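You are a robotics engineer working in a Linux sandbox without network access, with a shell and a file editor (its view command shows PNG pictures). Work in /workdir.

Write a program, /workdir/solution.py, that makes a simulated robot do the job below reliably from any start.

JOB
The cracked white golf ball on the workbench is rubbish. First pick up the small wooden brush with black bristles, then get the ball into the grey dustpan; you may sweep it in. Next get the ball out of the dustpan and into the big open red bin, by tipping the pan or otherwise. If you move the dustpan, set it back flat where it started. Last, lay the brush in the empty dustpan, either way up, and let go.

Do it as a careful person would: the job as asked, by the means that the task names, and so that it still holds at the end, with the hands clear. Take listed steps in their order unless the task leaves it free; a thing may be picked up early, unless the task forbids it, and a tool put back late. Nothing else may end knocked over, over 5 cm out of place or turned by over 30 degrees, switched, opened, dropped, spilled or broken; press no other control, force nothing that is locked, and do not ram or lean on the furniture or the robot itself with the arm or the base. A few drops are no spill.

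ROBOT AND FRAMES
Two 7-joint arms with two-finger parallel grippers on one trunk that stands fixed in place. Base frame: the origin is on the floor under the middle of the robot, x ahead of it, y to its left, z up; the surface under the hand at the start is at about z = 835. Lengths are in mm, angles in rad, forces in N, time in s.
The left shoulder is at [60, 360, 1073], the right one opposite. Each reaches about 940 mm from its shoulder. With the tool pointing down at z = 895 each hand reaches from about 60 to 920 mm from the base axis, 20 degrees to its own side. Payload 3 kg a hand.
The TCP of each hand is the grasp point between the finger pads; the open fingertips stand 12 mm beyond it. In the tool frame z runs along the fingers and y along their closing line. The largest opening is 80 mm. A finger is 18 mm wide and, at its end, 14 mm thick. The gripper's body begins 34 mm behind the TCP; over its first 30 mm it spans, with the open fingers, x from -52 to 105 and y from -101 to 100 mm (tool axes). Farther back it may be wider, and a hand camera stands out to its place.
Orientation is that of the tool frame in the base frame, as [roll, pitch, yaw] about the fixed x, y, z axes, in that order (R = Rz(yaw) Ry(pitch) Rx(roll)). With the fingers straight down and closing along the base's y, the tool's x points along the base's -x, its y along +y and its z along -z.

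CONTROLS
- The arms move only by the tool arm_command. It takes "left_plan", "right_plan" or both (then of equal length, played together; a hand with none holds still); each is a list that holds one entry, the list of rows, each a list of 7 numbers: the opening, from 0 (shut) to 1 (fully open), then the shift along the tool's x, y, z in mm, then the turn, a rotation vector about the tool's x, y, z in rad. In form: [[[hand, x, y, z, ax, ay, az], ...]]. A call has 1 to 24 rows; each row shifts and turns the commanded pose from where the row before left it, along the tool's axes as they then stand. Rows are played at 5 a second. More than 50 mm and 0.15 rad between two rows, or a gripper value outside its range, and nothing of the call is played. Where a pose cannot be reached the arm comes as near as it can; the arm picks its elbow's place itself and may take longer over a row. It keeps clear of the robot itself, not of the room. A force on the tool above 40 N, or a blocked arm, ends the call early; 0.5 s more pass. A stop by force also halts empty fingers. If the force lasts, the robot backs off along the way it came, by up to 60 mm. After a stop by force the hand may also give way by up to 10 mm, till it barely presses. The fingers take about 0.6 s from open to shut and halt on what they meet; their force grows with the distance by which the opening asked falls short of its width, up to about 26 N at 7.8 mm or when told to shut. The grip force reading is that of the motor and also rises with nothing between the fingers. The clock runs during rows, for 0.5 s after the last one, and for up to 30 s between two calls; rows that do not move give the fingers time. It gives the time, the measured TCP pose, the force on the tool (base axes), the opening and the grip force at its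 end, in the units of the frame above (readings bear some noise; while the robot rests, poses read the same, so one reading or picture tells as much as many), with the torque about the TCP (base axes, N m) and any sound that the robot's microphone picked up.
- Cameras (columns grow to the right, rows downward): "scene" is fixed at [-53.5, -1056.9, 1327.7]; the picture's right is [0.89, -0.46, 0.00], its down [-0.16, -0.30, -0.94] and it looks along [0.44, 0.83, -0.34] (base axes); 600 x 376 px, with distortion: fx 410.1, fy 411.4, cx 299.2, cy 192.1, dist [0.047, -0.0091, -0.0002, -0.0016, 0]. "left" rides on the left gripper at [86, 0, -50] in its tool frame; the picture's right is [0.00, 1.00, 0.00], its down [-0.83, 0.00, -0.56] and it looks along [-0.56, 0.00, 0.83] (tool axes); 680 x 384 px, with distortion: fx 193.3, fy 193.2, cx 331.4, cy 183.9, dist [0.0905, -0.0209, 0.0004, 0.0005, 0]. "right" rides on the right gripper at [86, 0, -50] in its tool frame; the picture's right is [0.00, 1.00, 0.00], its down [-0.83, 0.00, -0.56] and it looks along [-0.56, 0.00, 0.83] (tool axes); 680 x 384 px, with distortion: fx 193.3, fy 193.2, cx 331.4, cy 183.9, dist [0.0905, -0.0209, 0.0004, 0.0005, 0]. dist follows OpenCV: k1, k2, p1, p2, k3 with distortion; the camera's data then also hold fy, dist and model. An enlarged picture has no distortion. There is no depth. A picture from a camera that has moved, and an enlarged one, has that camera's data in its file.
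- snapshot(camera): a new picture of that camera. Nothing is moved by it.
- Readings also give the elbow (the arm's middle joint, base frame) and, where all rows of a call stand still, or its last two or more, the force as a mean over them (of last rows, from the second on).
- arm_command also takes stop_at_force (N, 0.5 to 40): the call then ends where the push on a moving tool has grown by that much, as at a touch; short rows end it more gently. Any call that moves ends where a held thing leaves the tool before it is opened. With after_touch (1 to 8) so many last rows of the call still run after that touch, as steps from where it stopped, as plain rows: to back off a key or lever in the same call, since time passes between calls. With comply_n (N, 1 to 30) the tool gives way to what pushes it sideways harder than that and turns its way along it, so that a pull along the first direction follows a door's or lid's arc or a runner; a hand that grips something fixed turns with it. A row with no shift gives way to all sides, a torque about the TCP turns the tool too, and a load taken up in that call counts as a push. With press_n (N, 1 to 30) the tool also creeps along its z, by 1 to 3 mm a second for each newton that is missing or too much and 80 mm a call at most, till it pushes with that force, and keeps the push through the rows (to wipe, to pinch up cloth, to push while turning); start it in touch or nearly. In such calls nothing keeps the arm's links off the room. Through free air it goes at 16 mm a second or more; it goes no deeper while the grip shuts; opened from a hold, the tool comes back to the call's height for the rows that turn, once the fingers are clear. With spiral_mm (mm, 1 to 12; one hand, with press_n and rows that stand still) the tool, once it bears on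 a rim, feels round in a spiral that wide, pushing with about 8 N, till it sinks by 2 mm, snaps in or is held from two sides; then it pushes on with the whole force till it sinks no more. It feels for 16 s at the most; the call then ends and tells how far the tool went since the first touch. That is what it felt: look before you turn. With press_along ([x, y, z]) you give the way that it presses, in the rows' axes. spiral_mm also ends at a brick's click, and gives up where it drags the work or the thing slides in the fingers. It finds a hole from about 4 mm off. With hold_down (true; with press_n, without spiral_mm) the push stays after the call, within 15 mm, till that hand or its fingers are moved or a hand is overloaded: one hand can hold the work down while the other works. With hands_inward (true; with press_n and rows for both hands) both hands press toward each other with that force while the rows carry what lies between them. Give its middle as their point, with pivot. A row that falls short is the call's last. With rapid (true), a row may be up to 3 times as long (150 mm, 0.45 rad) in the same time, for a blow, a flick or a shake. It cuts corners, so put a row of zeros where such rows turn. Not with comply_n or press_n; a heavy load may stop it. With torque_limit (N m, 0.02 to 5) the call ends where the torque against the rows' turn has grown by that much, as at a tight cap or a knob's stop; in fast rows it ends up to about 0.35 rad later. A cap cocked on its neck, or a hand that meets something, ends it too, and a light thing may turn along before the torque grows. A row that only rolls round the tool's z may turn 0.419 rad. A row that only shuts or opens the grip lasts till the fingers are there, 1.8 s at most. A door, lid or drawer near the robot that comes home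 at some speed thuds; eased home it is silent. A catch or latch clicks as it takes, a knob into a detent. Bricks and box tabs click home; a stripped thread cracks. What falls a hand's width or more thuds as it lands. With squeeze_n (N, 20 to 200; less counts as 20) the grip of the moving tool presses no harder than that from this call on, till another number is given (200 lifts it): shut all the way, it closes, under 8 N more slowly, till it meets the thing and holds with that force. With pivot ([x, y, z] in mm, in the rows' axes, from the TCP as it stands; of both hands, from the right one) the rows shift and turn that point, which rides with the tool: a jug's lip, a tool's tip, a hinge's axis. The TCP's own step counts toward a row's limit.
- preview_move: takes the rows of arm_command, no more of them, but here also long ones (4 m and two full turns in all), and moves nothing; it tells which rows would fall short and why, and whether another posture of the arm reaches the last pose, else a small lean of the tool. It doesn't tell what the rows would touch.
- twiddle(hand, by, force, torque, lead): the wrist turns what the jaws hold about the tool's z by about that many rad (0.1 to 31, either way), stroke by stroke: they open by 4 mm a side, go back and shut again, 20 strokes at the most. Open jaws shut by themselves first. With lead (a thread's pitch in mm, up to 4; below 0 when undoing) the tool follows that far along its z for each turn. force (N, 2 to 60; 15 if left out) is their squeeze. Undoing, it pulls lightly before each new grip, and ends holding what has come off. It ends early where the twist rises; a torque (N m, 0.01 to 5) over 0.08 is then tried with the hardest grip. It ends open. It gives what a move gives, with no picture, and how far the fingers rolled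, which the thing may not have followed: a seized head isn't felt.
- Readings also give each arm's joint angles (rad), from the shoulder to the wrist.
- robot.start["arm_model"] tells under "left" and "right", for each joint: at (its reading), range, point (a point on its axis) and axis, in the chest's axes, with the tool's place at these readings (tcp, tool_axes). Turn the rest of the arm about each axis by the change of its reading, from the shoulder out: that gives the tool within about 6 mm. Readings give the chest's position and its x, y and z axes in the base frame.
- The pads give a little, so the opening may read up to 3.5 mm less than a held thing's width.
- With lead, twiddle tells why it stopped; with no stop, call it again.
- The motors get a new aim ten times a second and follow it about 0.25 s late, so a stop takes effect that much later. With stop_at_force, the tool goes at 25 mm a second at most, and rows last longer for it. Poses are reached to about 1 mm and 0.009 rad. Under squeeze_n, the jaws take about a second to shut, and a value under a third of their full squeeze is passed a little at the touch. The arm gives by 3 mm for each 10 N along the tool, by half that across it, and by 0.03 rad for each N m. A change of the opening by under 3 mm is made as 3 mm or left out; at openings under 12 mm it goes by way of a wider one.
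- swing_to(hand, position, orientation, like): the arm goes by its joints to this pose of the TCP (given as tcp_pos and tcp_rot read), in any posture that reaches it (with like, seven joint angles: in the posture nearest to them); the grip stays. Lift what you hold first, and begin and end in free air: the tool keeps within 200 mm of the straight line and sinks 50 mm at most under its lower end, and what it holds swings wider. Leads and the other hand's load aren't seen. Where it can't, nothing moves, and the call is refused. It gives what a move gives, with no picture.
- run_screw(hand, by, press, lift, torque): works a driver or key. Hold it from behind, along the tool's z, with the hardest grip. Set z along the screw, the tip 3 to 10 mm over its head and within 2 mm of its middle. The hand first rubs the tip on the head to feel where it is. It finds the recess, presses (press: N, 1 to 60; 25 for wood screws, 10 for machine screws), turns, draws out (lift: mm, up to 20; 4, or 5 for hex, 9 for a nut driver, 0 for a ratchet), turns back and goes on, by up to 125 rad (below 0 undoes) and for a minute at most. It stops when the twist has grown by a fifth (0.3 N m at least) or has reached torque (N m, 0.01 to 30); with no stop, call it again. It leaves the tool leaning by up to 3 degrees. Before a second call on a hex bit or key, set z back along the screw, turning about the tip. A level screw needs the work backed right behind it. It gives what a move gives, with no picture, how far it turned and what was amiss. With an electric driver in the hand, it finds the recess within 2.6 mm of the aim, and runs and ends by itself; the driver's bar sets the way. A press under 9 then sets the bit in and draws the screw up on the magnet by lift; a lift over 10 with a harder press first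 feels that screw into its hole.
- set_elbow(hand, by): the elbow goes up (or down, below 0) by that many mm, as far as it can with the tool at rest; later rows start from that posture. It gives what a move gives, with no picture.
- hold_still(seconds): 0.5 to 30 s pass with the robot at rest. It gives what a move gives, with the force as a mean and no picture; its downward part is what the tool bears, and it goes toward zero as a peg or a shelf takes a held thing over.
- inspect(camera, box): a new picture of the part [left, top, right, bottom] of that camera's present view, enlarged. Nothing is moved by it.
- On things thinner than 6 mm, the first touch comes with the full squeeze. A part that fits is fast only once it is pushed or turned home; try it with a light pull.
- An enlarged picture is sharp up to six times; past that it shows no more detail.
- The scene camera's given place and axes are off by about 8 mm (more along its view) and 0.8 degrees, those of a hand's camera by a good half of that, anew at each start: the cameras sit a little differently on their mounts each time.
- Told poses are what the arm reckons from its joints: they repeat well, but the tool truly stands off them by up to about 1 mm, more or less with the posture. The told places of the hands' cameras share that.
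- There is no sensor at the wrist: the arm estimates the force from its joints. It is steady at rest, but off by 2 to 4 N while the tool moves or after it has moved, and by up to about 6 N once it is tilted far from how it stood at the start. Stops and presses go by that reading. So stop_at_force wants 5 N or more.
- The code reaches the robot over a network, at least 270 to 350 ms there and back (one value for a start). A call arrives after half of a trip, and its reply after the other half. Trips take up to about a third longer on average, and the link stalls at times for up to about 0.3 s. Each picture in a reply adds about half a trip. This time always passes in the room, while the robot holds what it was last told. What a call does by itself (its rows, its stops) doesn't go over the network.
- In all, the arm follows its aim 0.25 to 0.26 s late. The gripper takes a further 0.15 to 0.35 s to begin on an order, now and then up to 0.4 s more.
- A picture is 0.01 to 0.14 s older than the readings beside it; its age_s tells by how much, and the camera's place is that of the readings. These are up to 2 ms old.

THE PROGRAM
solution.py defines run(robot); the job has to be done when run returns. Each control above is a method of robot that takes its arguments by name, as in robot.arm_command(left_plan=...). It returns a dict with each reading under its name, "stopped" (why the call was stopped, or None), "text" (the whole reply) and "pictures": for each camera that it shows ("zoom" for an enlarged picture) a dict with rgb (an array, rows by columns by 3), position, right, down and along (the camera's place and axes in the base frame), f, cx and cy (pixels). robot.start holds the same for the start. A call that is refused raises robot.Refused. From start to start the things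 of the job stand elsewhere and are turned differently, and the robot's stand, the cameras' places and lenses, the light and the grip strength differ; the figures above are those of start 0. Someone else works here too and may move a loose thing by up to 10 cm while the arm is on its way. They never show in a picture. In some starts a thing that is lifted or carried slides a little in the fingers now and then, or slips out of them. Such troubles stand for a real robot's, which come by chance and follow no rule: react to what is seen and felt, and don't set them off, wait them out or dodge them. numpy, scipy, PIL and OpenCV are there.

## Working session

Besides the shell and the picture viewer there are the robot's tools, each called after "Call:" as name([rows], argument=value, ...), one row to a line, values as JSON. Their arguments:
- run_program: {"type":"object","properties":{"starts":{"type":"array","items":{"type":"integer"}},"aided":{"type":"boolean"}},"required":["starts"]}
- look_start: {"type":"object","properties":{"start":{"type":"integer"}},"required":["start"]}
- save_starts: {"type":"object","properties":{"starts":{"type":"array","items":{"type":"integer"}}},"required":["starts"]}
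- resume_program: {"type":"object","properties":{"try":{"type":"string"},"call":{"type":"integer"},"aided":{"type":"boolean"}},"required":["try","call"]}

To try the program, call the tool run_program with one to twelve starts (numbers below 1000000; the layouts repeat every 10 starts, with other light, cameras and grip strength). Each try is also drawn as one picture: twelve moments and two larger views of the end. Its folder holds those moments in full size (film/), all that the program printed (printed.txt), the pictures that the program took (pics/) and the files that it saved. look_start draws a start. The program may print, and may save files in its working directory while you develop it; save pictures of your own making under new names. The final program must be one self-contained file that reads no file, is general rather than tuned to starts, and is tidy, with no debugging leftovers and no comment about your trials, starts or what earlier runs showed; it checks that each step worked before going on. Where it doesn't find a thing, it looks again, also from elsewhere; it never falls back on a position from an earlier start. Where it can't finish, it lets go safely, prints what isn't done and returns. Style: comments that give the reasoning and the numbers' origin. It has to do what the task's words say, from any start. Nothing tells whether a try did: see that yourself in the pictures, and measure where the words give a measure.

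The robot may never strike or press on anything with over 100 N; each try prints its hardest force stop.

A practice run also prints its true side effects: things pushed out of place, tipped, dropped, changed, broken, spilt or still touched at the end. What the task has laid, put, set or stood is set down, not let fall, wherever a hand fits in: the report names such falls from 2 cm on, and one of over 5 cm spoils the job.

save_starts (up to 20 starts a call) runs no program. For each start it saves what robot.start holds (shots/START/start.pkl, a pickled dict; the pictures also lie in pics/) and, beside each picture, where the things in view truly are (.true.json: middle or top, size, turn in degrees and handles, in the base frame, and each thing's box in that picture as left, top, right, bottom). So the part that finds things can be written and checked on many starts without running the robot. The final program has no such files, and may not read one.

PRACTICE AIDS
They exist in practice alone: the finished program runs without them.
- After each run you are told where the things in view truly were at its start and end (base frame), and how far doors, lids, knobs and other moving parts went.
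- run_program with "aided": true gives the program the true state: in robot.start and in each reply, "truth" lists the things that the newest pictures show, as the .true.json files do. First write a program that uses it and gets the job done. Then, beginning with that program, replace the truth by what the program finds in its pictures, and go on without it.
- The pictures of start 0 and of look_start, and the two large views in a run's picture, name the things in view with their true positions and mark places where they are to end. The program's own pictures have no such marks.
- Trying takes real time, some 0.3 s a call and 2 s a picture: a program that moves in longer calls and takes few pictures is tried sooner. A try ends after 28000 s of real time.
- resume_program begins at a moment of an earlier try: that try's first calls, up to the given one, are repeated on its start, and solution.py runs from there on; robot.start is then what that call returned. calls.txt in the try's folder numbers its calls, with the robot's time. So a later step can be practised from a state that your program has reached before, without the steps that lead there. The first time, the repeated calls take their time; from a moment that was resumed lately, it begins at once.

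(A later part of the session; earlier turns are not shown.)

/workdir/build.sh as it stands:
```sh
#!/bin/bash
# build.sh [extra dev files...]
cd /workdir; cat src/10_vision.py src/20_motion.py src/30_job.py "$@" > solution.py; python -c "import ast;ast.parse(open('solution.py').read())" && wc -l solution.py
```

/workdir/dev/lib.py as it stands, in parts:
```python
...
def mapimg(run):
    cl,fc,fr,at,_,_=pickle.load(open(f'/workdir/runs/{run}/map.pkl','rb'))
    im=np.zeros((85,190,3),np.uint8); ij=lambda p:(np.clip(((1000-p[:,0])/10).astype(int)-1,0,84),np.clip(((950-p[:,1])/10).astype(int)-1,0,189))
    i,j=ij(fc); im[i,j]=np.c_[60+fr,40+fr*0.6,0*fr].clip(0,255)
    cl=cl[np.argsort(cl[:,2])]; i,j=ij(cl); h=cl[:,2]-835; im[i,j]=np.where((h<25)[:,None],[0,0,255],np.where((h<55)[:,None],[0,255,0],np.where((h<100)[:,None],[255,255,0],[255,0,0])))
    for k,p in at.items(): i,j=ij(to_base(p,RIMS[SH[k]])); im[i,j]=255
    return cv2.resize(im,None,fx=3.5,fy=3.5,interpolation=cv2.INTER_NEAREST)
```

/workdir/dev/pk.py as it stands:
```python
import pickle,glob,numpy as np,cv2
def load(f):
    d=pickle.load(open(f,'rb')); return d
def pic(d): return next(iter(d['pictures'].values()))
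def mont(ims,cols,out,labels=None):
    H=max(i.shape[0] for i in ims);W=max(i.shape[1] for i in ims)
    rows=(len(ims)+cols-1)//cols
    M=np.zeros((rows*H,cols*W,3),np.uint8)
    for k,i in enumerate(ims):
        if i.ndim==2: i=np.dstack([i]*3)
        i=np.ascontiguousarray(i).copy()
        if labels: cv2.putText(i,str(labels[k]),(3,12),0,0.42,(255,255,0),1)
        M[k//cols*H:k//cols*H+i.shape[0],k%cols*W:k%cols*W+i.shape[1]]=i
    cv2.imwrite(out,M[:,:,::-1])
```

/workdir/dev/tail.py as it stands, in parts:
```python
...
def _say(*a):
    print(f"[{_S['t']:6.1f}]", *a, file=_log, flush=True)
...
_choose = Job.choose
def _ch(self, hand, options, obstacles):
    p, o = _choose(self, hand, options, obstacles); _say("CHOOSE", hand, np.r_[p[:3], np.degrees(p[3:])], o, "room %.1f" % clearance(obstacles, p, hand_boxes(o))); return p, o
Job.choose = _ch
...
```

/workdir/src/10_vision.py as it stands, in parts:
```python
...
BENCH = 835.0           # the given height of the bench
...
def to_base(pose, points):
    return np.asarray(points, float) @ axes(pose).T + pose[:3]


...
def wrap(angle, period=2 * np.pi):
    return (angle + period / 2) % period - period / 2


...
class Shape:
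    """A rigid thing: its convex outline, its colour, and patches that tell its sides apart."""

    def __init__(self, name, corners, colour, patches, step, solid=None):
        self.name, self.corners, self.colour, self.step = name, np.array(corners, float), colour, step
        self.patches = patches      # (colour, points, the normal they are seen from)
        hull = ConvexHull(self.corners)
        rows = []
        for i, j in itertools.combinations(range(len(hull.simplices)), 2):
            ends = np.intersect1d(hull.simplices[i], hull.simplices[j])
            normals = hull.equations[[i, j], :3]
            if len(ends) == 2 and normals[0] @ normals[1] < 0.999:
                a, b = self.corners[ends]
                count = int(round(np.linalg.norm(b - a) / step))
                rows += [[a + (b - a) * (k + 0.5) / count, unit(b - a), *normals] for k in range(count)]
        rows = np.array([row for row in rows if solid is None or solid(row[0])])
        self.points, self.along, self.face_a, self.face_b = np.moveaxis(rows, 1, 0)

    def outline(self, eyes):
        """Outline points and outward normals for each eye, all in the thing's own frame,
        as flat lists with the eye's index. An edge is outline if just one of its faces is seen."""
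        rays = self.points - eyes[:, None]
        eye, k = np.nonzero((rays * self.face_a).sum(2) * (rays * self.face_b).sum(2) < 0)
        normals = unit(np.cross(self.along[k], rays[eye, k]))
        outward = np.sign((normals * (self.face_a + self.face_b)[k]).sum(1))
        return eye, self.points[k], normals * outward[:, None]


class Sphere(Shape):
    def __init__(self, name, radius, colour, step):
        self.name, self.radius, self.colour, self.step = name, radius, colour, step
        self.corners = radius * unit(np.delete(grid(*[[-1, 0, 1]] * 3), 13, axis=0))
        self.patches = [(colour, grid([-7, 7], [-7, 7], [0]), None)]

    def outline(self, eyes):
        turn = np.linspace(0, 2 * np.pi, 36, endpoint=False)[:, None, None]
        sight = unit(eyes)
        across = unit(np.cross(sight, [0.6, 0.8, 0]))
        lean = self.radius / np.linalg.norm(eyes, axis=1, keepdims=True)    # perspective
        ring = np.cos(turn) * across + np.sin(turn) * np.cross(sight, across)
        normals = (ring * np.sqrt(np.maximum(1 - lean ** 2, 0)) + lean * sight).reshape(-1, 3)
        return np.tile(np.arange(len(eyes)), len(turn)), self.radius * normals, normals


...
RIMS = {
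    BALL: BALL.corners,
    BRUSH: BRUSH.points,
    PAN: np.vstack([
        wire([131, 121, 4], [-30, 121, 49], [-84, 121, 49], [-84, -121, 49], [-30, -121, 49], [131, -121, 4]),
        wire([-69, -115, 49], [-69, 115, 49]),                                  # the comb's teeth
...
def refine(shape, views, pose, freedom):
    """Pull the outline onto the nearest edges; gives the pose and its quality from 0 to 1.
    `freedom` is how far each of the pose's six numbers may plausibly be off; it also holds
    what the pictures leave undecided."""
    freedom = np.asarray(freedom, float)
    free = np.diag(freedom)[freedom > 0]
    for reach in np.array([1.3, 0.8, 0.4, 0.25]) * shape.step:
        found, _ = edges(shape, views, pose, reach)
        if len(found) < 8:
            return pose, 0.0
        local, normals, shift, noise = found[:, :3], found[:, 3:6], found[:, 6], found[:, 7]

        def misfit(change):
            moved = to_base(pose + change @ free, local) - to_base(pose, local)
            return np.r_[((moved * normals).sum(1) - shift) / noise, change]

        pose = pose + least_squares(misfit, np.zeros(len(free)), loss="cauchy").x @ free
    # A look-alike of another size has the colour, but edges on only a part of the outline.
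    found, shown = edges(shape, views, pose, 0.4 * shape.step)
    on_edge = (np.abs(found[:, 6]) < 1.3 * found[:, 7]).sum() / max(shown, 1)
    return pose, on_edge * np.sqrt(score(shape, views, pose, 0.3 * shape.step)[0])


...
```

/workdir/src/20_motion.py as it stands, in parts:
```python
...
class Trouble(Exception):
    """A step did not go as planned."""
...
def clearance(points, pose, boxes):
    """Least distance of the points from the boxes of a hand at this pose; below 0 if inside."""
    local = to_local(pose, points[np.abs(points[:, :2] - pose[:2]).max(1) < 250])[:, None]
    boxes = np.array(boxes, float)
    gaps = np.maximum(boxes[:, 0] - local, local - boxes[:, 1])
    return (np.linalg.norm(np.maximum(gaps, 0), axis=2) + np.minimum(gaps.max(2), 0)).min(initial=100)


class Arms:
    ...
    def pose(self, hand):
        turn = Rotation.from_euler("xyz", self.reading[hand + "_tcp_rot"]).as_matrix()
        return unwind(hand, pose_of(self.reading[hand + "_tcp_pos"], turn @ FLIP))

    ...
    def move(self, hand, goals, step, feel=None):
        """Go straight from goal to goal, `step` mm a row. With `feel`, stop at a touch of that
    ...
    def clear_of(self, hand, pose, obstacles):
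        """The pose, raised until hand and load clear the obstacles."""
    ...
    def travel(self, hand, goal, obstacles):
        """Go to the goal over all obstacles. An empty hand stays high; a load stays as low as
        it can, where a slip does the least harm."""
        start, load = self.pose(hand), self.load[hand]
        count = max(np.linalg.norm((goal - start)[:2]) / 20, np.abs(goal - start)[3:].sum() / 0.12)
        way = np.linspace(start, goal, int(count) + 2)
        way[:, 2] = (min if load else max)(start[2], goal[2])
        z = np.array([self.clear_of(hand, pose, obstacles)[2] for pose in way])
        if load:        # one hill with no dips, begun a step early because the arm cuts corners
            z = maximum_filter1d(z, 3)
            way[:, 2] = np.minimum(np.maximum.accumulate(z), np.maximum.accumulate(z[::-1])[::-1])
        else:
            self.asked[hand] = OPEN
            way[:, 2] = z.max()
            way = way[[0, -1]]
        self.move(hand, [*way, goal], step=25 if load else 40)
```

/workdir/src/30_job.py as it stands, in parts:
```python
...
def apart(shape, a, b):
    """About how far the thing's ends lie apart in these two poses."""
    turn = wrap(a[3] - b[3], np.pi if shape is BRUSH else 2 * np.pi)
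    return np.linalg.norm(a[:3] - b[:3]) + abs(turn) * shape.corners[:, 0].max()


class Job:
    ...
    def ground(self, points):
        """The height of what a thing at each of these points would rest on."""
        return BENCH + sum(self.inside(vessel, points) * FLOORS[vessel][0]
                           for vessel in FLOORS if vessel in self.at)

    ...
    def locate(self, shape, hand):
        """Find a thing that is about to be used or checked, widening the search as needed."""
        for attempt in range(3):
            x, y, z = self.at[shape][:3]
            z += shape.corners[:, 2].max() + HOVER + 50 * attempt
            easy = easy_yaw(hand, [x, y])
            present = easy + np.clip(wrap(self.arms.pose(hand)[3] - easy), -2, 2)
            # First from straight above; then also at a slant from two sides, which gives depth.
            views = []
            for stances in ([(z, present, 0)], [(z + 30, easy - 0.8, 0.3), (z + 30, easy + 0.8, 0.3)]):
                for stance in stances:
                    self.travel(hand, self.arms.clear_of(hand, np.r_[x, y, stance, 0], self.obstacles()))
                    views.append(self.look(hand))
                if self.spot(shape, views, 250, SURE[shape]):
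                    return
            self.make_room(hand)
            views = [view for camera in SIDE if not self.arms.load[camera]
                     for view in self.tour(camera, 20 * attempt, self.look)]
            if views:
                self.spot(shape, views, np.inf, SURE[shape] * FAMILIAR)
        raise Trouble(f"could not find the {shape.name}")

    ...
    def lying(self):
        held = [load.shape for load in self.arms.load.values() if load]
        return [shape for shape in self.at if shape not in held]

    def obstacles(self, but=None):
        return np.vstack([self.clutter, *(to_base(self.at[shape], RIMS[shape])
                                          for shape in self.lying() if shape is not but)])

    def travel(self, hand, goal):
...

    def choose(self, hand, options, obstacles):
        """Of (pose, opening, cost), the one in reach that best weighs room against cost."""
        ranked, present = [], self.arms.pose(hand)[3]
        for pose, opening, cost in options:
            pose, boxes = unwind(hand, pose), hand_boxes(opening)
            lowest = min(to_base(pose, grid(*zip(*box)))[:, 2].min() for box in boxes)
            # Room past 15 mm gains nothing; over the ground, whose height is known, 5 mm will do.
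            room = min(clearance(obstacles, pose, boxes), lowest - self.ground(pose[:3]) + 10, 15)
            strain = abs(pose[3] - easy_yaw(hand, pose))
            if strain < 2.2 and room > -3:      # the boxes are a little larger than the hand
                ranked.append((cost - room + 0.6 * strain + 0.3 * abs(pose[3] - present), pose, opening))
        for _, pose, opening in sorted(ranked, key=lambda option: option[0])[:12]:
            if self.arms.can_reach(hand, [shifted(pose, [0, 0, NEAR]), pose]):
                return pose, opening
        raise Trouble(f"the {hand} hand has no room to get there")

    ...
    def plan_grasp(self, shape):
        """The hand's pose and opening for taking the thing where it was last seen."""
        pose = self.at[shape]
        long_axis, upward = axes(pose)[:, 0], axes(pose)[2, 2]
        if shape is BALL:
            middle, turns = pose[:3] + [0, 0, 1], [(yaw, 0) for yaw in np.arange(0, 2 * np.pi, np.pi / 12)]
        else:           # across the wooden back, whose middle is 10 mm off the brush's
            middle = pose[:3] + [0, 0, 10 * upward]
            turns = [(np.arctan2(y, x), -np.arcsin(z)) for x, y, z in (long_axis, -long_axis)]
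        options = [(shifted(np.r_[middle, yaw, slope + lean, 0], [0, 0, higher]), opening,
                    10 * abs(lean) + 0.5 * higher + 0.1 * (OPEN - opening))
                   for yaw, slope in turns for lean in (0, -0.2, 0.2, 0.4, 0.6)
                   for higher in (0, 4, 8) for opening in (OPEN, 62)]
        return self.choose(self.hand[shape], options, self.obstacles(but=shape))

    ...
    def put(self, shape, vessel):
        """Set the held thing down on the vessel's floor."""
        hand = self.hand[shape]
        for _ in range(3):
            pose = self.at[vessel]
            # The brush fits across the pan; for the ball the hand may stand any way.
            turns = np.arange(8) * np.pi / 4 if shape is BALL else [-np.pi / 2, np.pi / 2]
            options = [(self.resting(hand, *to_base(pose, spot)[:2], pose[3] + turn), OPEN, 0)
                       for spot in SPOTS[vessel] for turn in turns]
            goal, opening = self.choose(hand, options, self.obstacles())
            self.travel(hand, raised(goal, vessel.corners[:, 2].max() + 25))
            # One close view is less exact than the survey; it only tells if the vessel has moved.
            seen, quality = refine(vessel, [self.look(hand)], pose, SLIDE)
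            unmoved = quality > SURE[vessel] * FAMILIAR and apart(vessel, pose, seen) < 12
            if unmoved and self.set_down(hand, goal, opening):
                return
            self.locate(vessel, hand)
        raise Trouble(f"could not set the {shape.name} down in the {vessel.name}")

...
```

View /workdir/v/a.png

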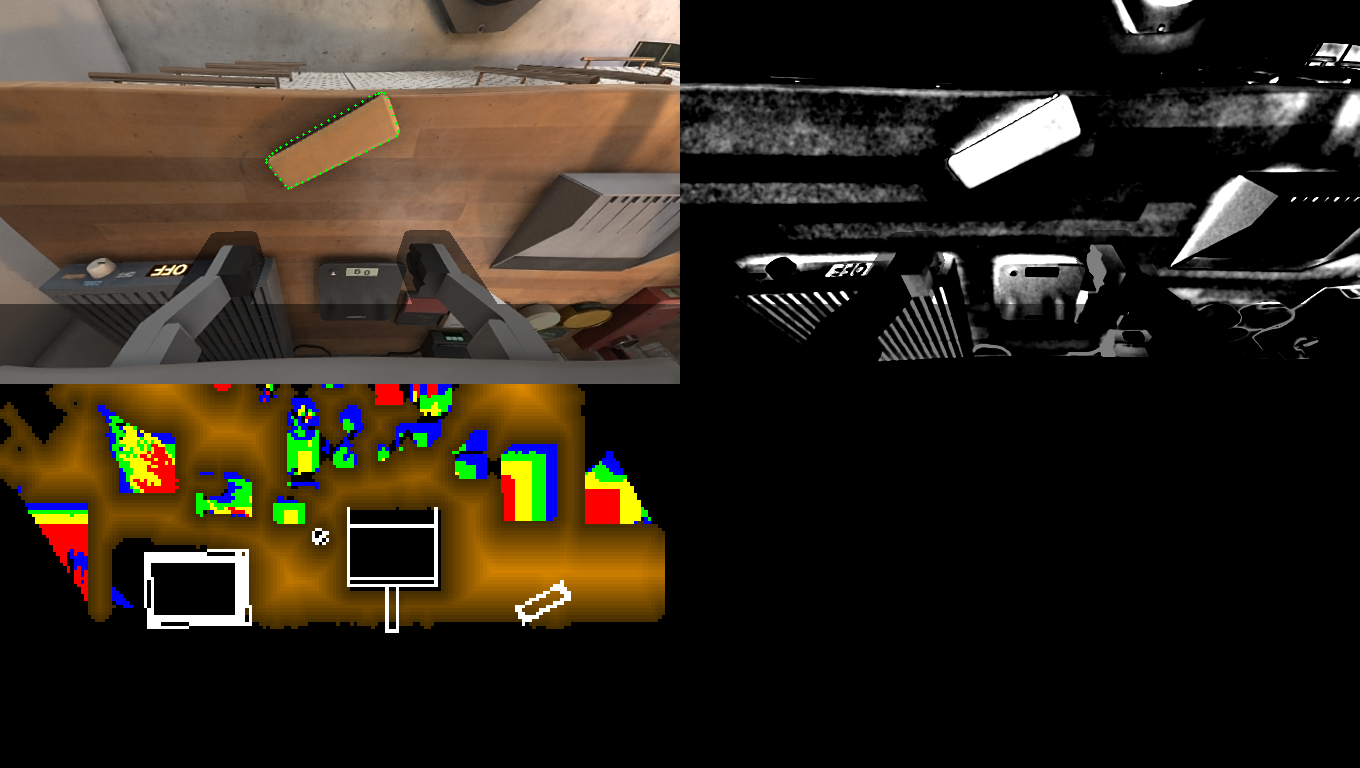

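```bash
cd /workdir; python - <<'EOF'
def sub(f,pairs):
    s=open(f).read()
    for a,b in pairs:
        assert s.count(a)==1,(f,a,s.count(a))
        s=s.replace(a,b)
    open(f,'w').write(s)
open('dev/sub.py','w').write('''def sub(f,pairs):
    s=open(f).read()
    for a,b in pairs:
        assert s.count(a)==1,(f,a,s.count(a))
        s=s.replace(a,b)
    open(f,'w').write(s)
''')
sub('src/20_motion.py',[('''        self.move(hand, [*way, goal], step=25 if load else 40)
''','''        above = self.clear_of(hand, goal, obstacles)
        self.move(hand, [*way, above], step=25 if load else 40)
        if above[2] > goal[2] and self.move(hand, [goal], step=10, feel=10):
            raise Trouble(f"the {hand} hand touched something")
''')])
sub('src/10_vision.py',[('''    freedom = np.asarray(freedom, float)
    free = np.diag(freedom)[freedom > 0]
''','''    freedom = np.asarray(freedom, float) * shape.shows
    free = np.diag(freedom)[freedom > 0]
'''),('''its sides apart."""

''','''its sides apart."""

    shows = [1, 1, 1, 1, 1, 1]      # which numbers of a pose the outline can tell

'''),('''class Sphere(Shape):
''','''class Sphere(Shape):
    shows = [1, 1, 1, 0, 0, 0]

''')])
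sub('src/30_job.py',[('''            present = easy + np.clip(wrap(self.arms.pose(hand)[3] - easy), -2, 2)
            # First from straight above; then also at a slant from two sides, which gives depth.
''','''            along = easy + wrap(self.at[shape][3] - easy, np.pi)
            # First from above and along it; then also at a slant from two sides, which gives depth.
'''),("[(z, present, 0)]","[(z, along, 0)]"),
('''    def obstacles(self, but=None):
        return np.vstack([self.clutter, *(to_base(self.at[shape], RIMS[shape])
                                          for shape in self.lying() if shape is not but)])
''','''    def obstacles(self, but=None, clutter_up_to=np.inf):
        return np.vstack([self.clutter[self.clutter[:, 2] <= BENCH + clutter_up_to],
                          *(to_base(self.at[shape], RIMS[shape]) for shape in self.lying() if shape is not but)])
'''),
('''    def choose(self, hand, options, obstacles):
        """Of (pose, opening, cost), the one in reach that best weighs room against cost."""
        ranked, present = [], self.arms.pose(hand)[3]
''','''    def choose(self, shape, options):
        """Of (pose, opening, cost) for handling a thing, the one in reach that best weighs
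        room against cost. A cost of 1 is worth 1 mm of room."""
        hand, ranked = self.hand[shape], []
        present = self.arms.pose(hand)[3]
        # The map gives only an upper bound of the clutter's height, so its top counts for less.
        certain = self.obstacles(but=shape, clutter_up_to=30)
'''),
('''            # Room past 15 mm gains nothing; over the ground, whose height is known, 5 mm will do.
            room = min(clearance(obstacles, pose, boxes), lowest - self.ground(pose[:3]) + 10, 15)
''','''            # Room past 12 mm gains nothing; over the ground, whose height is known, 5 mm will do.
            room = min(clearance(certain, pose, boxes), lowest - self.ground(pose[:3]) + 7, 12)
'''),
('''                ranked.append((cost - room + 0.6 * strain + 0.3 * abs(pose[3] - present), pose, opening))
''','''                room += 0.2 * min(clearance(self.clutter, pose, boxes), 12)
                ranked.append((cost - room + 0.8 * strain + 0.5 * abs(pose[3] - present), pose, opening))
'''),
("self.choose(self.hand[shape], options, self.obstacles(but=shape))","self.choose(shape, options)"),
("self.choose(hand, options, self.obstacles())","self.choose(shape, options)"),
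])
sub('dev/tail.py',[("def _ch(self, hand, options, obstacles):\n    p, o = _choose(self, hand, options, obstacles); _say(\"CHOOSE\", hand,","def _ch(self, shape, options):\n    obstacles = self.obstacles(shape, 30); p, o = _choose(self, shape, options); _say(\"CHOOSE\", shape.name,")])
EOF
./build.sh dev/tail.py
```

```text
1060 solution.py
```

Call:
run_program(starts=[1,2,3,4,5,6,7,8,9,11,12], aided=true)

```text
start 1: the program ran to its end; ended at 195 s after 92 calls; force stops 0; side effects: none; picture: runs/008_start1/film.png
truly, at the start (base frame, mm): shoe brush middle [336.0, -625.0, 854.0], turned -33.0 degrees; cracked golf ball middle [349.0, 47.0, 856.0], turned -67.0 degrees; dustpan top [450.0, -230.0, 840.0], turned 0.0 degrees; red bin middle [410.0, 351.0, 913.0], turned 0.0 degrees; tester lever middle [844.0, 30.0, 1089.0], turned to -0.0 degrees (shut 0.0, open 88.0); sponge middle [575.0, 70.0, 851.0]; ball sleeve middle [935.0, 40.0, 1440.0], turned 0.0 degrees; ball sleeve middle [935.0, 95.0, 1440.0], turned 0.0 degrees; leather wax tin middle [735.0, -90.0, 844.0], turned -90.0 degrees; ball sleeve middle [935.0, 150.0, 1440.0], turned 0.0 degrees
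truly, at the end (base frame, mm): shoe brush middle [463.0, -233.0, 858.0], turned 90.0 degrees; cracked golf ball middle [438.0, 358.0, 862.0], turned 39.0 degrees; dustpan top [450.0, -230.0, 840.0], turned 0.0 degrees; red bin middle [410.0, 351.0, 913.0], turned 0.0 degrees; dustpan middle [412.0, -230.0, 867.0], turned 0.0 degrees; used golf ball middle [593.0, 304.0, 860.0], turned -90.0 degrees; used golf ball middle [640.0, 270.0, 860.0], turned -20.0 degrees; used-ball tray middle [615.0, 250.0, 849.0], turned -90.0 degrees; ball washer lid middle [705.0, 470.0, 923.0], turned to -0.0 degrees (shut 0.0, open 105.0)
truly, parts that move: tester lever turns from 0 (shut) to 88 (open) degrees: -0 at the start, -0 to -0 on the way, -0 at the end; ball washer lid turns from 0 (shut) to 105 (open) degrees: -0 at the start, -0 to -0 on the way, -0 at the end; ball washer crank turns from 0 (shut) to 360 (open) degrees: -0 at the start, -0 to -0 on the way, -0 at the end; top left drawer slides from 0 (shut) to 400 (open) mm: 0 at the start, 0 to 0 on the way, 0 at the end; bench scale tare button slides from 0 (shut) to 2 (open) mm: -0 at the start, -0 to -0 on the way, -0 at the end; top right drawer slides from 0 (shut) to 400 (open) mm: 0 at the start, 0 to 0 on the way, 0 at the end; left bench door turns from 0 (shut) to 100 (open) degrees: 0 at the start, 0 to 0 on the way, 0 at the end; second left drawer slides from 0 (shut) to 400 (open) mm: 0 at the start, 0 to 0 on the way, 0 at the end
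The job is done.

start 2: the program ran to its end; ended at 191 s after 91 calls; force stops 0; side effects: none; picture: runs/008_start2/film.png
truly, at the start (base frame, mm): shoe brush middle [481.0, -533.0, 854.0], turned -76.0 degrees; cracked golf ball middle [525.0, 70.0, 856.0], turned -47.0 degrees; dustpan top [500.0, -180.0, 840.0], turned 0.0 degrees; red bin middle [396.0, 373.0, 913.0], turned 0.0 degrees
truly, at the end (base frame, mm): shoe brush middle [511.0, -181.0, 858.0], turned -90.0 degrees; cracked golf ball middle [421.0, 380.0, 862.0], turned -48.0 degrees; dustpan top [500.0, -180.0, 840.0], turned 0.0 degrees; red bin middle [396.0, 373.0, 913.0], turned 0.0 degrees; dustpan middle [462.0, -180.0, 867.0], turned 0.0 degrees; used golf ball middle [643.0, 354.0, 860.0], turned -90.0 degrees
truly, parts that move: tester lever turns from 0 (shut) to 88 (open) degrees: -0 at the start, -0 to -0 on the way, -0 at the end; ball washer lid turns from 0 (shut) to 105 (open) degrees: -0 at the start, -0 to -0 on the way, -0 at the end; ball washer crank turns from 0 (shut) to 360 (open) degrees: -0 at the start, -0 to -0 on the way, -0 at the end; bench scale tare button slides from 0 (shut) to 2 (open) mm: -0 at the start, -0 to -0 on the way, -0 at the end
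The job is done.

start 3: the program ran to its end; ended at 195 s after 92 calls; force stops 0; side effects: none; picture: runs/008_start3/film.png
truly, at the start (base frame, mm): shoe brush middle [449.0, -582.0, 854.0], turned 34.0 degrees; cracked golf ball middle [608.0, 10.0, 856.0], turned 163.0 degrees; dustpan top [550.0, -180.0, 840.0], turned 0.0 degrees; red bin middle [498.0, 430.0, 913.0], turned 4.0 degrees; tester lever middle [944.0, 80.0, 1089.0], turned to -0.0 degrees (shut 0.0, open 88.0)
truly, at the end (base frame, mm): shoe brush middle [562.0, -181.0, 858.0], turned 90.0 degrees; cracked golf ball middle [524.0, 440.0, 862.0], turned 138.0 degrees; dustpan top [550.0, -180.0, 840.0], turned 0.0 degrees; red bin middle [498.0, 430.0, 913.0], turned 4.0 degrees; dustpan middle [512.0, -180.0, 867.0], turned 0.0 degrees
truly, parts that move: tester lever turns from 0 (shut) to 88 (open) degrees: -0 at the start, -0 to -0 on the way, -0 at the end; ball washer lid turns from 0 (shut) to 105 (open) degrees: -0 at the start, -0 to -0 on the way, -0 at the end; ball washer crank turns from 0 (shut) to 360 (open) degrees: -0 at the start, -0 to -0 on the way, -0 at the end; bench scale tare button slides from 0 (shut) to 2 (open) mm: -0 at the start, -0 to -0 on the way, -0 at the end; top right drawer slides from 0 (shut) to 400 (open) mm: 0 at the start, 0 to 0 on the way, 0 at the end
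The job is done.

start 4: the program ran to its end; ended at 199 s after 94 calls; force stops 0; side effects: none; picture: runs/008_start4/film.png
truly, at the start (base frame, mm): shoe brush middle [385.0, -400.0, 854.0], turned 167.0 degrees; cracked golf ball middle [388.0, 7.0, 856.0], turned 109.0 degrees; dustpan top [450.0, -180.0, 840.0], turned 0.0 degrees; red bin middle [352.0, 425.0, 913.0], turned 5.0 degrees; dustpan middle [412.0, -180.0, 867.0], turned 0.0 degrees; tester lever middle [844.0, 80.0, 1089.0], turned to -0.0 degrees (shut 0.0, open 88.0); rubber stamp middle [720.0, -235.0, 873.0], turned -85.0 degrees
truly, at the end (base frame, mm): shoe brush middle [461.0, -179.0, 858.0], turned -90.0 degrees; cracked golf ball middle [377.0, 434.0, 862.0], turned -155.0 degrees; dustpan top [450.0, -180.0, 840.0], turned 0.0 degrees; red bin middle [352.0, 425.0, 913.0], turned 5.0 degrees; used golf ball middle [593.0, 354.0, 860.0], turned -90.0 degrees; dustpan middle [412.0, -180.0, 867.0], turned 0.0 degrees; used golf ball middle [640.0, 320.0, 860.0], turned -20.0 degrees; used-ball tray middle [615.0, 300.0, 849.0], turned -90.0 degrees
truly, parts that move: tester lever turns from 0 (shut) to 88 (open) degrees: -0 at the start, -0 to -0 on the way, -0 at the end; ball washer lid turns from 0 (shut) to 105 (open) degrees: -0 at the start, -0 to -0 on the way, -0 at the end; ball washer crank turns from 0 (shut) to 360 (open) degrees: -0 at the start, -0 to -0 on the way, -0 at the end; bench scale tare button slides from 0 (shut) to 2 (open) mm: -0 at the start, -0 to -0 on the way, -0 at the end
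The job is done.

start 5: the program ran to its end; ended at 212 s after 95 calls; force stops 0; side effects: none; picture: runs/008_start5/film.png
truly, at the start (base frame, mm): shoe brush middle [490.0, -387.0, 854.0], turned 150.0 degrees; cracked golf ball middle [426.0, 76.0, 856.0], turned -106.0 degrees; dustpan top [488.0, -135.0, 840.0], turned -176.0 degrees; red bin middle [510.0, 401.0, 913.0], turned 0.0 degrees
truly, at the end (base frame, mm): shoe brush middle [474.0, -136.0, 858.0], turned -86.0 degrees; cracked golf ball middle [536.0, 406.0, 862.0], turned 48.0 degrees; dustpan top [488.0, -135.0, 840.0], turned -176.0 degrees; red bin middle [510.0, 401.0, 913.0], turned 0.0 degrees; dustpan middle [526.0, -132.0, 867.0], turned -176.0 degrees
truly, parts that move: ball washer lid turns from 0 (shut) to 105 (open) degrees: -0 at the start, -0 to -0 on the way, -0 at the end; ball washer crank turns from 0 (shut) to 360 (open) degrees: -0 at the start, -0 to -0 on the way, -0 at the end; bench scale tare button slides from 0 (shut) to 2 (open) mm: -0 at the start, -0 to -0 on the way, -0 at the end; right bench door turns from 0 (shut) to 100 (open) degrees: 0 at the start, 0 to 0 on the way, 0 at the end; top right drawer slides from 0 (shut) to 400 (open) mm: 0 at the start, 0 to 0 on the way, 0 at the end; top left drawer slides from 0 (shut) to 400 (open) mm: 0 at the start, 0 to 0 on the way, 0 at the end; left bench door turns from 0 (shut) to 100 (open) degrees: 0 at the start, 0 to 0 on the way, 0 at the end
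The job is done.

start 6: the program ran to its end; ended at 223 s after 110 calls; force stops 0; side effects: none; picture: runs/008_start6/film.png
truly, at the start (base frame, mm): shoe brush middle [459.0, -519.0, 854.0], turned -53.0 degrees; cracked golf ball middle [480.0, 117.0, 856.0], turned -127.0 degrees; dustpan top [524.0, -171.0, 840.0], turned -36.0 degrees; red bin middle [425.0, 384.0, 913.0], turned -4.0 degrees; dustpan middle [493.0, -149.0, 867.0], turned -36.0 degrees
truly, at the end (base frame, mm): shoe brush middle [533.0, -181.0, 858.0], turned 54.0 degrees; cracked golf ball middle [454.0, 387.0, 862.0], turned -138.0 degrees; dustpan top [524.0, -171.0, 840.0], turned -36.0 degrees; red bin middle [425.0, 384.0, 913.0], turned -4.0 degrees; dustpan middle [493.0, -149.0, 867.0], turned -36.0 degrees; used golf ball middle [643.0, 354.0, 860.0], turned -90.0 degrees
truly, parts that move: tester lever turns from 0 (shut) to 88 (open) degrees: -0 at the start, -0 to -0 on the way, -0 at the end; ball washer lid turns from 0 (shut) to 105 (open) degrees: -0 at the start, -0 to -0 on the way, -0 at the end; ball washer crank turns from 0 (shut) to 360 (open) degrees: -0 at the start, -0 to -0 on the way, -0 at the end; bench scale tare button slides from 0 (shut) to 2 (open) mm: -0 at the start, -0 to -0 on the way, -0 at the end; top left drawer slides from 0 (shut) to 400 (open) mm: 0 at the start, 0 to 0 on the way, 0 at the end; second left drawer slides from 0 (shut) to 400 (open) mm: 0 at the start, 0 to 0 on the way, 0 at the end; right bench door turns from 0 (shut) to 100 (open) degrees: 0 at the start, 0 to 0 on the way, 0 at the end
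Trouble: stopped in row 4 (right hand): the held thing left the tool; the commanded pose is now the measured one
Trouble: the brush slipped out of the right hand
The job is done.

start 7: the program ran to its end; ended at 194 s after 91 calls; force stops 0; side effects: none; picture: runs/008_start7/film.png
truly, at the start (base frame, mm): shoe brush middle [474.0, -348.0, 854.0], turned 120.0 degrees; cracked golf ball middle [460.0, 160.0, 856.0], turned -150.0 degrees; dustpan top [500.0, -130.0, 840.0], turned 0.0 degrees; red bin middle [460.0, 451.0, 913.0], turned 0.0 degrees; used golf ball middle [643.0, 404.0, 860.0], turned -90.0 degrees; dustpan middle [462.0, -130.0, 867.0], turned 0.0 degrees; used golf ball middle [690.0, 370.0, 860.0], turned -20.0 degrees
truly, at the end (base frame, mm): shoe brush middle [512.0, -131.0, 858.0], turned 90.0 degrees; cracked golf ball middle [487.0, 456.0, 862.0], turned -90.0 degrees; dustpan top [500.0, -130.0, 840.0], turned 0.0 degrees; red bin middle [460.0, 451.0, 913.0], turned 0.0 degrees; dustpan middle [462.0, -130.0, 867.0], turned 0.0 degrees; used golf ball middle [643.0, 404.0, 860.0], turned -90.0 degrees
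truly, parts that move: tester lever turns from 0 (shut) to 88 (open) degrees: -0 at the start, -0 to -0 on the way, -0 at the end; ball washer lid turns from 0 (shut) to 105 (open) degrees: -0 at the start, -0 to -0 on the way, -0 at the end; ball washer crank turns from 0 (shut) to 360 (open) degrees: -0 at the start, -0 to -0 on the way, -0 at the end; bench scale tare button slides from 0 (shut) to 2 (open) mm: -0 at the start, -0 to -0 on the way, -0 at the end
The job is done.

start 8: the program ran to its end; ended at 189 s after 92 calls; force stops 0; side effects: none; picture: runs/008_start8/film.png
truly, at the start (base frame, mm): shoe brush middle [472.0, -576.0, 854.0], turned 158.0 degrees; cracked golf ball middle [515.0, 34.0, 856.0], turned 109.0 degrees; dustpan top [550.0, -130.0, 840.0], turned 0.0 degrees; red bin middle [463.0, 496.0, 913.0], turned 13.0 degrees; tester lever middle [944.0, 130.0, 1089.0], turned to -0.0 degrees (shut 0.0, open 88.0); sponge middle [675.0, 170.0, 851.0]; used golf ball middle [740.0, 370.0, 860.0], turned -20.0 degrees; used golf ball middle [693.0, 404.0, 860.0], turned -90.0 degrees; used-ball tray middle [715.0, 350.0, 849.0], turned -90.0 degrees; dustpan middle [512.0, -130.0, 867.0], turned 0.0 degrees
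truly, at the end (base frame, mm): shoe brush middle [481.0, -541.0, 854.0], turned 159.0 degrees; cracked golf ball middle [489.0, 506.0, 862.0], turned -179.0 degrees; dustpan top [550.0, -130.0, 840.0], turned 0.0 degrees; red bin middle [463.0, 496.0, 913.0], turned 13.0 degrees; dustpan middle [512.0, -130.0, 867.0], turned 0.0 degrees
truly, parts that move: tester lever turns from 0 (shut) to 88 (open) degrees: -0 at the start, -0 to -0 on the way, -0 at the end; ball washer lid turns from 0 (shut) to 105 (open) degrees: -0 at the start, -0 to -0 on the way, -0 at the end; bench scale tare button slides from 0 (shut) to 2 (open) mm: -0 at the start, -0 to -0 on the way, -0 at the end; dryer dial turns from 0 (shut) to 180 (open) degrees: 0 at the start, 0 to 0 on the way, 0 at the end; left bench door turns from 0 (shut) to 100 (open) degrees: 0 at the start, 0 to 0 on the way, 0 at the end; top left drawer slides from 0 (shut) to 400 (open) mm: 0 at the start, 0 to 0 on the way, 0 at the end; ball washer crank turns from 0 (shut) to 360 (open) degrees: -0 at the start, -0 to -0 on the way, -0 at the end; second left drawer slides from 0 (shut) to 400 (open) mm: 0 at the start, 0 to 0 on the way, 0 at the end
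Trouble: the right hand has no room to get there
Trouble: the right hand has no room to get there
Trouble: the right hand has no room to get there
Trouble: the right hand has no room to get there
Trouble: the right hand has no room to get there
Trouble: the right hand has no room to get there
Not done: lay the brush in the dustpan

start 9: the program ran to its end; ended at 208 s after 94 calls; force stops 0; side effects: none; picture: runs/008_start9/film.png
truly, at the start (base frame, mm): shoe brush middle [443.0, -586.0, 854.0], turned 22.0 degrees; cracked golf ball middle [384.0, 106.0, 856.0], turned 72.0 degrees; dustpan top [497.0, -120.0, 840.0], turned 81.0 degrees; red bin middle [496.0, 426.0, 913.0], turned -11.0 degrees; tester lever middle [944.0, 130.0, 1089.0], turned to -0.0 degrees (shut 0.0, open 88.0); bench scale tare button middle [674.0, -555.0, 854.0], slid to -0.0 (shut 0.0, open 2.0); dustpan middle [491.0, -157.0, 867.0], turned 81.0 degrees; bench scale middle [760.0, -500.0, 844.0], turned -90.0 degrees; sponge middle [675.0, 170.0, 851.0]
truly, at the end (base frame, mm): shoe brush middle [499.0, -109.0, 858.0], turned -9.0 degrees; cracked golf ball middle [523.0, 427.0, 862.0], turned -158.0 degrees; dustpan top [497.0, -120.0, 840.0], turned 81.0 degrees; red bin middle [496.0, 426.0, 913.0], turned -11.0 degrees; dustpan middle [491.0, -157.0, 867.0], turned 81.0 degrees
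truly, parts that move: tester lever turns from 0 (shut) to 88 (open) degrees: -0 at the start, -0 to -0 on the way, -0 at the end; bench scale tare button slides from 0 (shut) to 2 (open) mm: -0 at the start, -0 to -0 on the way, -0 at the end; ball washer lid turns from 0 (shut) to 105 (open) degrees: -0 at the start, -0 to -0 on the way, -0 at the end; top right drawer slides from 0 (shut) to 400 (open) mm: 0 at the start, 0 to 0 on the way, 0 at the end; dryer dial turns from 0 (shut) to 180 (open) degrees: 0 at the start, 0 to 0 on the way, 0 at the end; second right drawer slides from 0 (shut) to 400 (open) mm: 0 at the start, 0 to 0 on the way, 0 at the end; left bench door turns from 0 (shut) to 100 (open) degrees: 0 at the start, 0 to 0 on the way, 0 at the end; top left drawer slides from 0 (shut) to 400 (open) mm: 0 at the start, 0 to 0 on the way, 0 at the end
The job is done.

start 11: the program ran to its end; ended at 197 s after 92 calls; force stops 0; side effects: none; picture: runs/008_start11/film.png
truly, at the start (base frame, mm): shoe brush middle [336.0, -625.0, 854.0], turned -33.0 degrees; cracked golf ball middle [349.0, 47.0, 856.0], turned -67.0 degrees; dustpan top [450.0, -230.0, 840.0], turned 0.0 degrees; red bin middle [410.0, 351.0, 913.0], turned 0.0 degrees; dustpan middle [412.0, -230.0, 867.0], turned 0.0 degrees; tester lever middle [844.0, 30.0, 1089.0], turned to -0.0 degrees (shut 0.0, open 88.0); rubber stamp middle [720.0, -285.0, 873.0], turned -85.0 degrees
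truly, at the end (base frame, mm): shoe brush middle [461.0, -229.0, 858.0], turned 90.0 degrees; cracked golf ball middle [437.0, 356.0, 862.0], turned 23.0 degrees; dustpan top [450.0, -230.0, 840.0], turned 0.0 degrees; red bin middle [410.0, 351.0, 913.0], turned 0.0 degrees; dustpan middle [412.0, -230.0, 867.0], turned 0.0 degrees; used golf ball middle [593.0, 304.0, 860.0], turned -90.0 degrees; used golf ball middle [640.0, 270.0, 860.0], turned -20.0 degrees; used-ball tray middle [615.0, 250.0, 849.0], turned -90.0 degrees; ball washer lid middle [705.0, 470.0, 923.0], turned to -0.0 degrees (shut 0.0, open 105.0)
truly, parts that move: tester lever turns from 0 (shut) to 88 (open) degrees: -0 at the start, -0 to -0 on the way, -0 at the end; ball washer lid turns from 0 (shut) to 105 (open) degrees: -0 at the start, -0 to -0 on the way, -0 at the end; ball washer crank turns from 0 (shut) to 360 (open) degrees: -0 at the start, -0 to -0 on the way, -0 at the end; top left drawer slides from 0 (shut) to 400 (open) mm: 0 at the start, 0 to 0 on the way, 0 at the end; bench scale tare button slides from 0 (shut) to 2 (open) mm: -0 at the start, -0 to -0 on the way, -0 at the end; top right drawer slides from 0 (shut) to 400 (open) mm: 0 at the start, 0 to 0 on the way, 0 at the end; second right drawer slides from 0 (shut) to 400 (open) mm: 0 at the start, 0 to 0 on the way, 0 at the end; left bench door turns from 0 (shut) to 100 (open) degrees: 0 at the start, 0 to 0 on the way, 0 at the end
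The job is done.

start 12: the program ran to its end; ended at 189 s after 91 calls; force stops 0; side effects: none; picture: runs/008_start12/film.png
truly, at the start (base frame, mm): shoe brush middle [481.0, -533.0, 854.0], turned -76.0 degrees; cracked golf ball middle [525.0, 70.0, 856.0], turned -47.0 degrees; dustpan top [500.0, -180.0, 840.0], turned 0.0 degrees; red bin middle [396.0, 373.0, 913.0], turned 0.0 degrees; tester lever middle [894.0, 80.0, 1089.0], turned to -0.0 degrees (shut 0.0, open 88.0); sponge middle [625.0, 120.0, 851.0]; used golf ball middle [690.0, 320.0, 860.0], turned -20.0 degrees; dustpan middle [462.0, -180.0, 867.0], turned 0.0 degrees; used golf ball middle [643.0, 354.0, 860.0], turned -90.0 degrees; used-ball tray middle [665.0, 300.0, 849.0], turned -90.0 degrees
truly, at the end (base frame, mm): shoe brush middle [511.0, -181.0, 858.0], turned -90.0 degrees; cracked golf ball middle [422.0, 378.0, 862.0], turned -47.0 degrees; dustpan top [500.0, -180.0, 840.0], turned 0.0 degrees; red bin middle [396.0, 373.0, 913.0], turned 0.0 degrees; dustpan middle [462.0, -180.0, 867.0], turned 0.0 degrees; used golf ball middle [643.0, 354.0, 860.0], turned -90.0 degrees
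truly, parts that move: tester lever turns from 0 (shut) to 88 (open) degrees: -0 at the start, -0 to -0 on the way, -0 at the end; ball washer lid turns from 0 (shut) to 105 (open) degrees: -0 at the start, -0 to -0 on the way, -0 at the end; ball washer crank turns from 0 (shut) to 360 (open) degrees: -0 at the start, -0 to -0 on the way, -0 at the end; bench scale tare button slides from 0 (shut) to 2 (open) mm: -0 at the start, -0 to -0 on the way, -0 at the end
The job is done.
```

```bash
cd /workdir; grep -v cmd runs/008_start8/dev.log | cut -c1-230 | sed -n '6,28p'; echo; grep -B4 -A12 "held thing" runs/008_start6/dev.log | cut -c1-170 | head -30; echo; for s in 1 2 3 4 5 6 7 8 9 11 12; do echo -n "$s: "; grep -c preview runs/008_start$s/dev.log | tr '\n' ' '; grep -E "FIND|REFINE" runs/008_start$s/dev.log | sed -E 's/.*(FIND|REFINE) ([a-z]{3})[a-z]* .*q=([0-9.]+).*/\2\3/' | sed 's/0\././' | tr '\n' ' '; echo; done
```

```text
[  62.3] FIND brush v10-10 [ 471.3 -574.7  854.   -21.4    0.     0. ] q=0.80 err [-0.7  1.3  0. ] 0.6 tilt 0.0 0.5s
[  62.3] CHOOSE brush [ 471.3 -574.7  864.   -21.4    0.     0. ] 80.0 room 33.0
[  67.8] FIND brush v11-11 [ 449.5 -524.2  854.   -21.1    0.     0. ] q=0.64 err [-0.5  1.8  0. ] -0.1 tilt 0.0 0.2s
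[  67.8] CHOOSE brush [ 449.5 -524.2  864.   -21.1   34.4    0. ] 80.0 room 54.9
[  71.7] FIND brush v12-12 [ 448.9 -524.7  854.   -21.1    0.     0. ] q=0.80 err [-1.1  1.3  0. ] -0.1 tilt 0.0 0.2s
[  86.1] FIND ball v13-13 [513.8  33.2 856.4   0.    0.    0. ] q=0.79 err [-1.2 -0.8  0.4] 0.0 tilt 0.0 0.1s
[  86.1] CHOOSE ball [513.8  33.2 857.4 -75.  -11.5   0. ] 80.0 room 13.4
[  91.3] FIND ball v14-14 [514.5  33.9 856.4   0.    0.    0. ] q=0.72 err [-0.5 -0.1  0.4] 0.0 tilt 0.0 0.1s
[  91.3] CHOOSE ball [514.5  33.9 857.4 -75.  -11.5   0. ] 80.0 room 13.5
[  93.9] FIND ball v15-15 [514.3  33.9 856.4   0.    0.    0. ] q=0.73 err [-0.7 -0.1  0.4] 0.0 tilt 0.0 0.1s
[ 102.3] CHOOSE ball [ 559.6 -130.2  860.4 -180.2    0.     0. ] 80.0 room 22.5
[ 107.5] REFINE dustpan v16-16 [ 547.8 -131.6  835.     0.2    0.     0. ] q=0.87 err [-2.2 -1.6  0. ] 0.2 tilt 0.0 0.0s
[ 119.4] FIND ball v17-17 [ 561.5 -131.2  859.9    0.     0.     0. ] q=0.75 err [-0.5 -1.2 -0.1] -0.0 tilt 12.0 0.1s
[ 122.5] FIND ball v18-18 [ 561.3 -131.2  859.9    0.     0.     0. ] q=0.70 err [-0.7 -1.2 -0.1] -0.0 tilt 12.0 0.1s
[ 122.5] CHOOSE ball [ 561.3 -131.2  860.9 -165.     0.     0. ] 80.0 room 12.7
[ 125.8] FIND ball v19-19 [ 562.2 -131.1  859.9    0.     0.     0. ] q=0.70 err [ 0.2 -1.1 -0.1] -0.0 tilt 12.0 0.1s
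[ 125.8] CHOOSE ball [ 562.2 -131.1  860.9 -165.     0.     0. ] 80.0 room 13.1
[ 128.5] FIND ball v20-20 [ 561.9 -131.1  859.9    0.     0.     0. ] q=0.69 err [-0.1 -1.1 -0.1] -0.0 tilt 12.0 0.1s
[ 136.2] CHOOSE ball [487.3 506.  862.9  13.3   0.    0. ] 80.0 room 8.2
[ 146.1] REFINE bin v21-21 [461.3 493.6 835.   14.    0.    0. ] q=0.62 err [-1.7 -2.4  0. ] 1.0 tilt 0.0 0.0s
[ 163.4] FIND ball v22-22 [488.4 505.3 861.9   0.    0.    0. ] q=0.82 err [-0.6 -0.7 -0.1] -0.0 tilt 12.0 0.1s
[ 167.4] PRINT Trouble: the right hand has no room to get there
[ 168.6] PRINT Trouble: the right hand has no room to get there

[ 175.8]   cmd left 14  [ 453.1  387.1 1057.7] op 80.2 46.0 F [-0.6 -1.4 -1.3] 
[ 175.8] FIND ball v22-24 [453.8 385.6 861.9   0.    0.    0. ] q=0.46 err [-0.2 -1.4 -0.1] -0.0 tilt 1.0 0.1s
[ 179.1]   cmd left 8  [ 450.4  299.6 1249.7] op 80.2 46.0 F [ 0.  -1.5 -0.6] 
[ 179.1] CHOOSE brush [ 533.  -178.9  867.5   53.6    0.     0. ] 80.0 room 8.3
[ 181.0]   cmd right 21  [ 476.  -446.1  909. ] op 80.2 36.1 F [ 0.5  0.8 -1.7] stopped in row 4 (right hand): the held thing left the tool; the comma
[ 181.0] PRINT Trouble: stopped in row 4 (right hand): the held thing left the tool; the commanded pose is now the measured one
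[ 182.1]   cmd left 1  [ 450.1  300.2 1250.2] op 80.2 0.0 F [-0.7 -0.5 -1. ] 
[ 182.1] PRINT Trouble: the brush slipped out of the right hand
[ 183.3]   cmd left 2  [ 449.8  299.3 1250.1] op 80.2 0.0 F [-0.8 -0.5 -1.1] 
[ 185.0]   cmd right 4  [ 476.1 -446.6 1017.7] op 80.2 80.2 F [ 1.7  0.4 -2.2] 
[ 185.0] FIND brush v25-25 [ 463.9 -496.4  854.   128.1    0.     0. ] q=0.89 err [-0.1 -0.4  0. ] 0.1 tilt 0.0 0.6s
[ 185.0] CHOOSE brush [ 463.9 -496.4  864.   -51.9    0.     0. ] 80.0 room 53.9
[ 188.6]   cmd right 6  [ 463.3 -495.8  924.1] op 80.2 80.2 F [ 0.1  0.9 -0.3] 
[ 188.6] FIND brush v26-26 [ 464.2 -496.4  854.   128.     0.     0. ] q=0.91 err [ 0.2 -0.4  0. ] 0.0 tilt 0.0 0.2s
[ 188.6] CHOOSE brush [ 464.2 -496.4  864.   -52.     0.     0. ] 80.0 room 53.7
[ 191.1]   cmd right 2  [ 464.9 -496.6  924.3] op 80.2 80.2 F [-1.   0.6 -1.1] 
[ 191.1] FIND brush v27-27 [ 463.8 -496.5  854.   128.     0.     0. ] q=0.91 err [-0.2 -0.5  0. ] 0.0 tilt 0.0 0.2s
[ 195.2]   cmd right 7 10 [ 464.6 -496.5  864.3] op 80.2 80.2 F [ 1.9  0.9 -1.2] 

1: 0 bin.86 dus.94 bru.83 bal.77 bru.85 bru.83 bru.83 bal.75 bal.72 bal.72 dus.87 bal.76 bal.75 bal.67 bal.69 bin.70 bal.66 dus.87 bru.92 
2: 0 bin.82 dus.93 bru.82 bal.77 bru.81 bru.54 bru.57 bal.84 bal.76 bal.76 dus.88 bal.77 bal.78 bal.61 bal.61 bin.72 bal.52 dus.82 bru.90 
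3: 0 bin.88 dus.93 bru.86 bal.87 bru.82 bru.81 bru.79 bal.85 bal.87 bal.87 dus.74 bal.73 bal.75 bal.73 bal.73 bin.62 bal.79 dus.82 bru.90 
4: 0 bin.75 dus.92 bru.84 bal.71 bru.81 bru.63 bru.81 bru.80 bal.77 bal.78 bal.75 dus.94 bal.79 bal.79 bal.70 bal.67 bin.75 bal.53 dus.74 bru.97 
5: 0 bin.87 dus.70 bru.86 bal.83 bru.83 bru.85 bru.85 bal.92 bal.79 bal.80 dus.97 bal.73 bal.72 bal.71 bal.73 bin.70 bal.72 dus.37 bru.84 
6: 0 bin.84 dus.81 bru.79 bal.72 bru.87 bru.90 bru.90 bal.88 bal.80 bal.79 dus.81 bal.71 bal.71 bal.48 bal.47 bin.61 bal.42 bal.46 bru.89 bru.91 bru.91 dus.70 bru.94 
7: 0 bin.90 dus.84 bru.72 bal.76 bru.78 bru.58 bru.53 bal.87 bal.71 bal.71 dus.88 bal.73 bal.72 bal.70 bal.71 bin.67 bal.61 dus.78 bru.92 
8: 0 bin.84 dus.82 bru.71 bal.66 bru.80 bru.64 bru.80 bal.79 bal.72 bal.73 dus.87 bal.75 bal.70 bal.70 bal.69 bin.62 bal.82 
9: 0 bin.87 dus.69 bru.70 bal.65 bru.80 bru.66 bru.68 bal.89 bal.59 bal.55 dus.64 bal.75 bal.75 bal.77 bal.79 bin.68 bal.59 dus.70 bru.95 
11: 0 bin.84 dus.94 bru.82 bal.70 bru.83 bru.85 bru.84 bal.75 bal.69 bal.69 dus.79 bal.81 bal.80 bal.74 bal.73 bin.71 bal.62 dus.88 bru.92 
12: 0 bin.83 dus.91 bru.80 bal.76 bru.89 bru.65 bru.69 bal.80 bal.74 bal.74 dus.87 bal.74 bal.75 bal.59 bal.59 bin.71 bal.77 dus.50 bru.92 
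```

```bash
cd /workdir; cat > /tmp/a.py <<'EOF'
import sys; sys.path.insert(0,'/workdir/dev')
from lib import *
ss=(8,5,9,4,6,12)
mont([mapimg(f'008_start{s}') for s in ss],2,'/workdir/v/a.png',ss)
EOF
python /tmp/a.py
```

```text
(no output)
```

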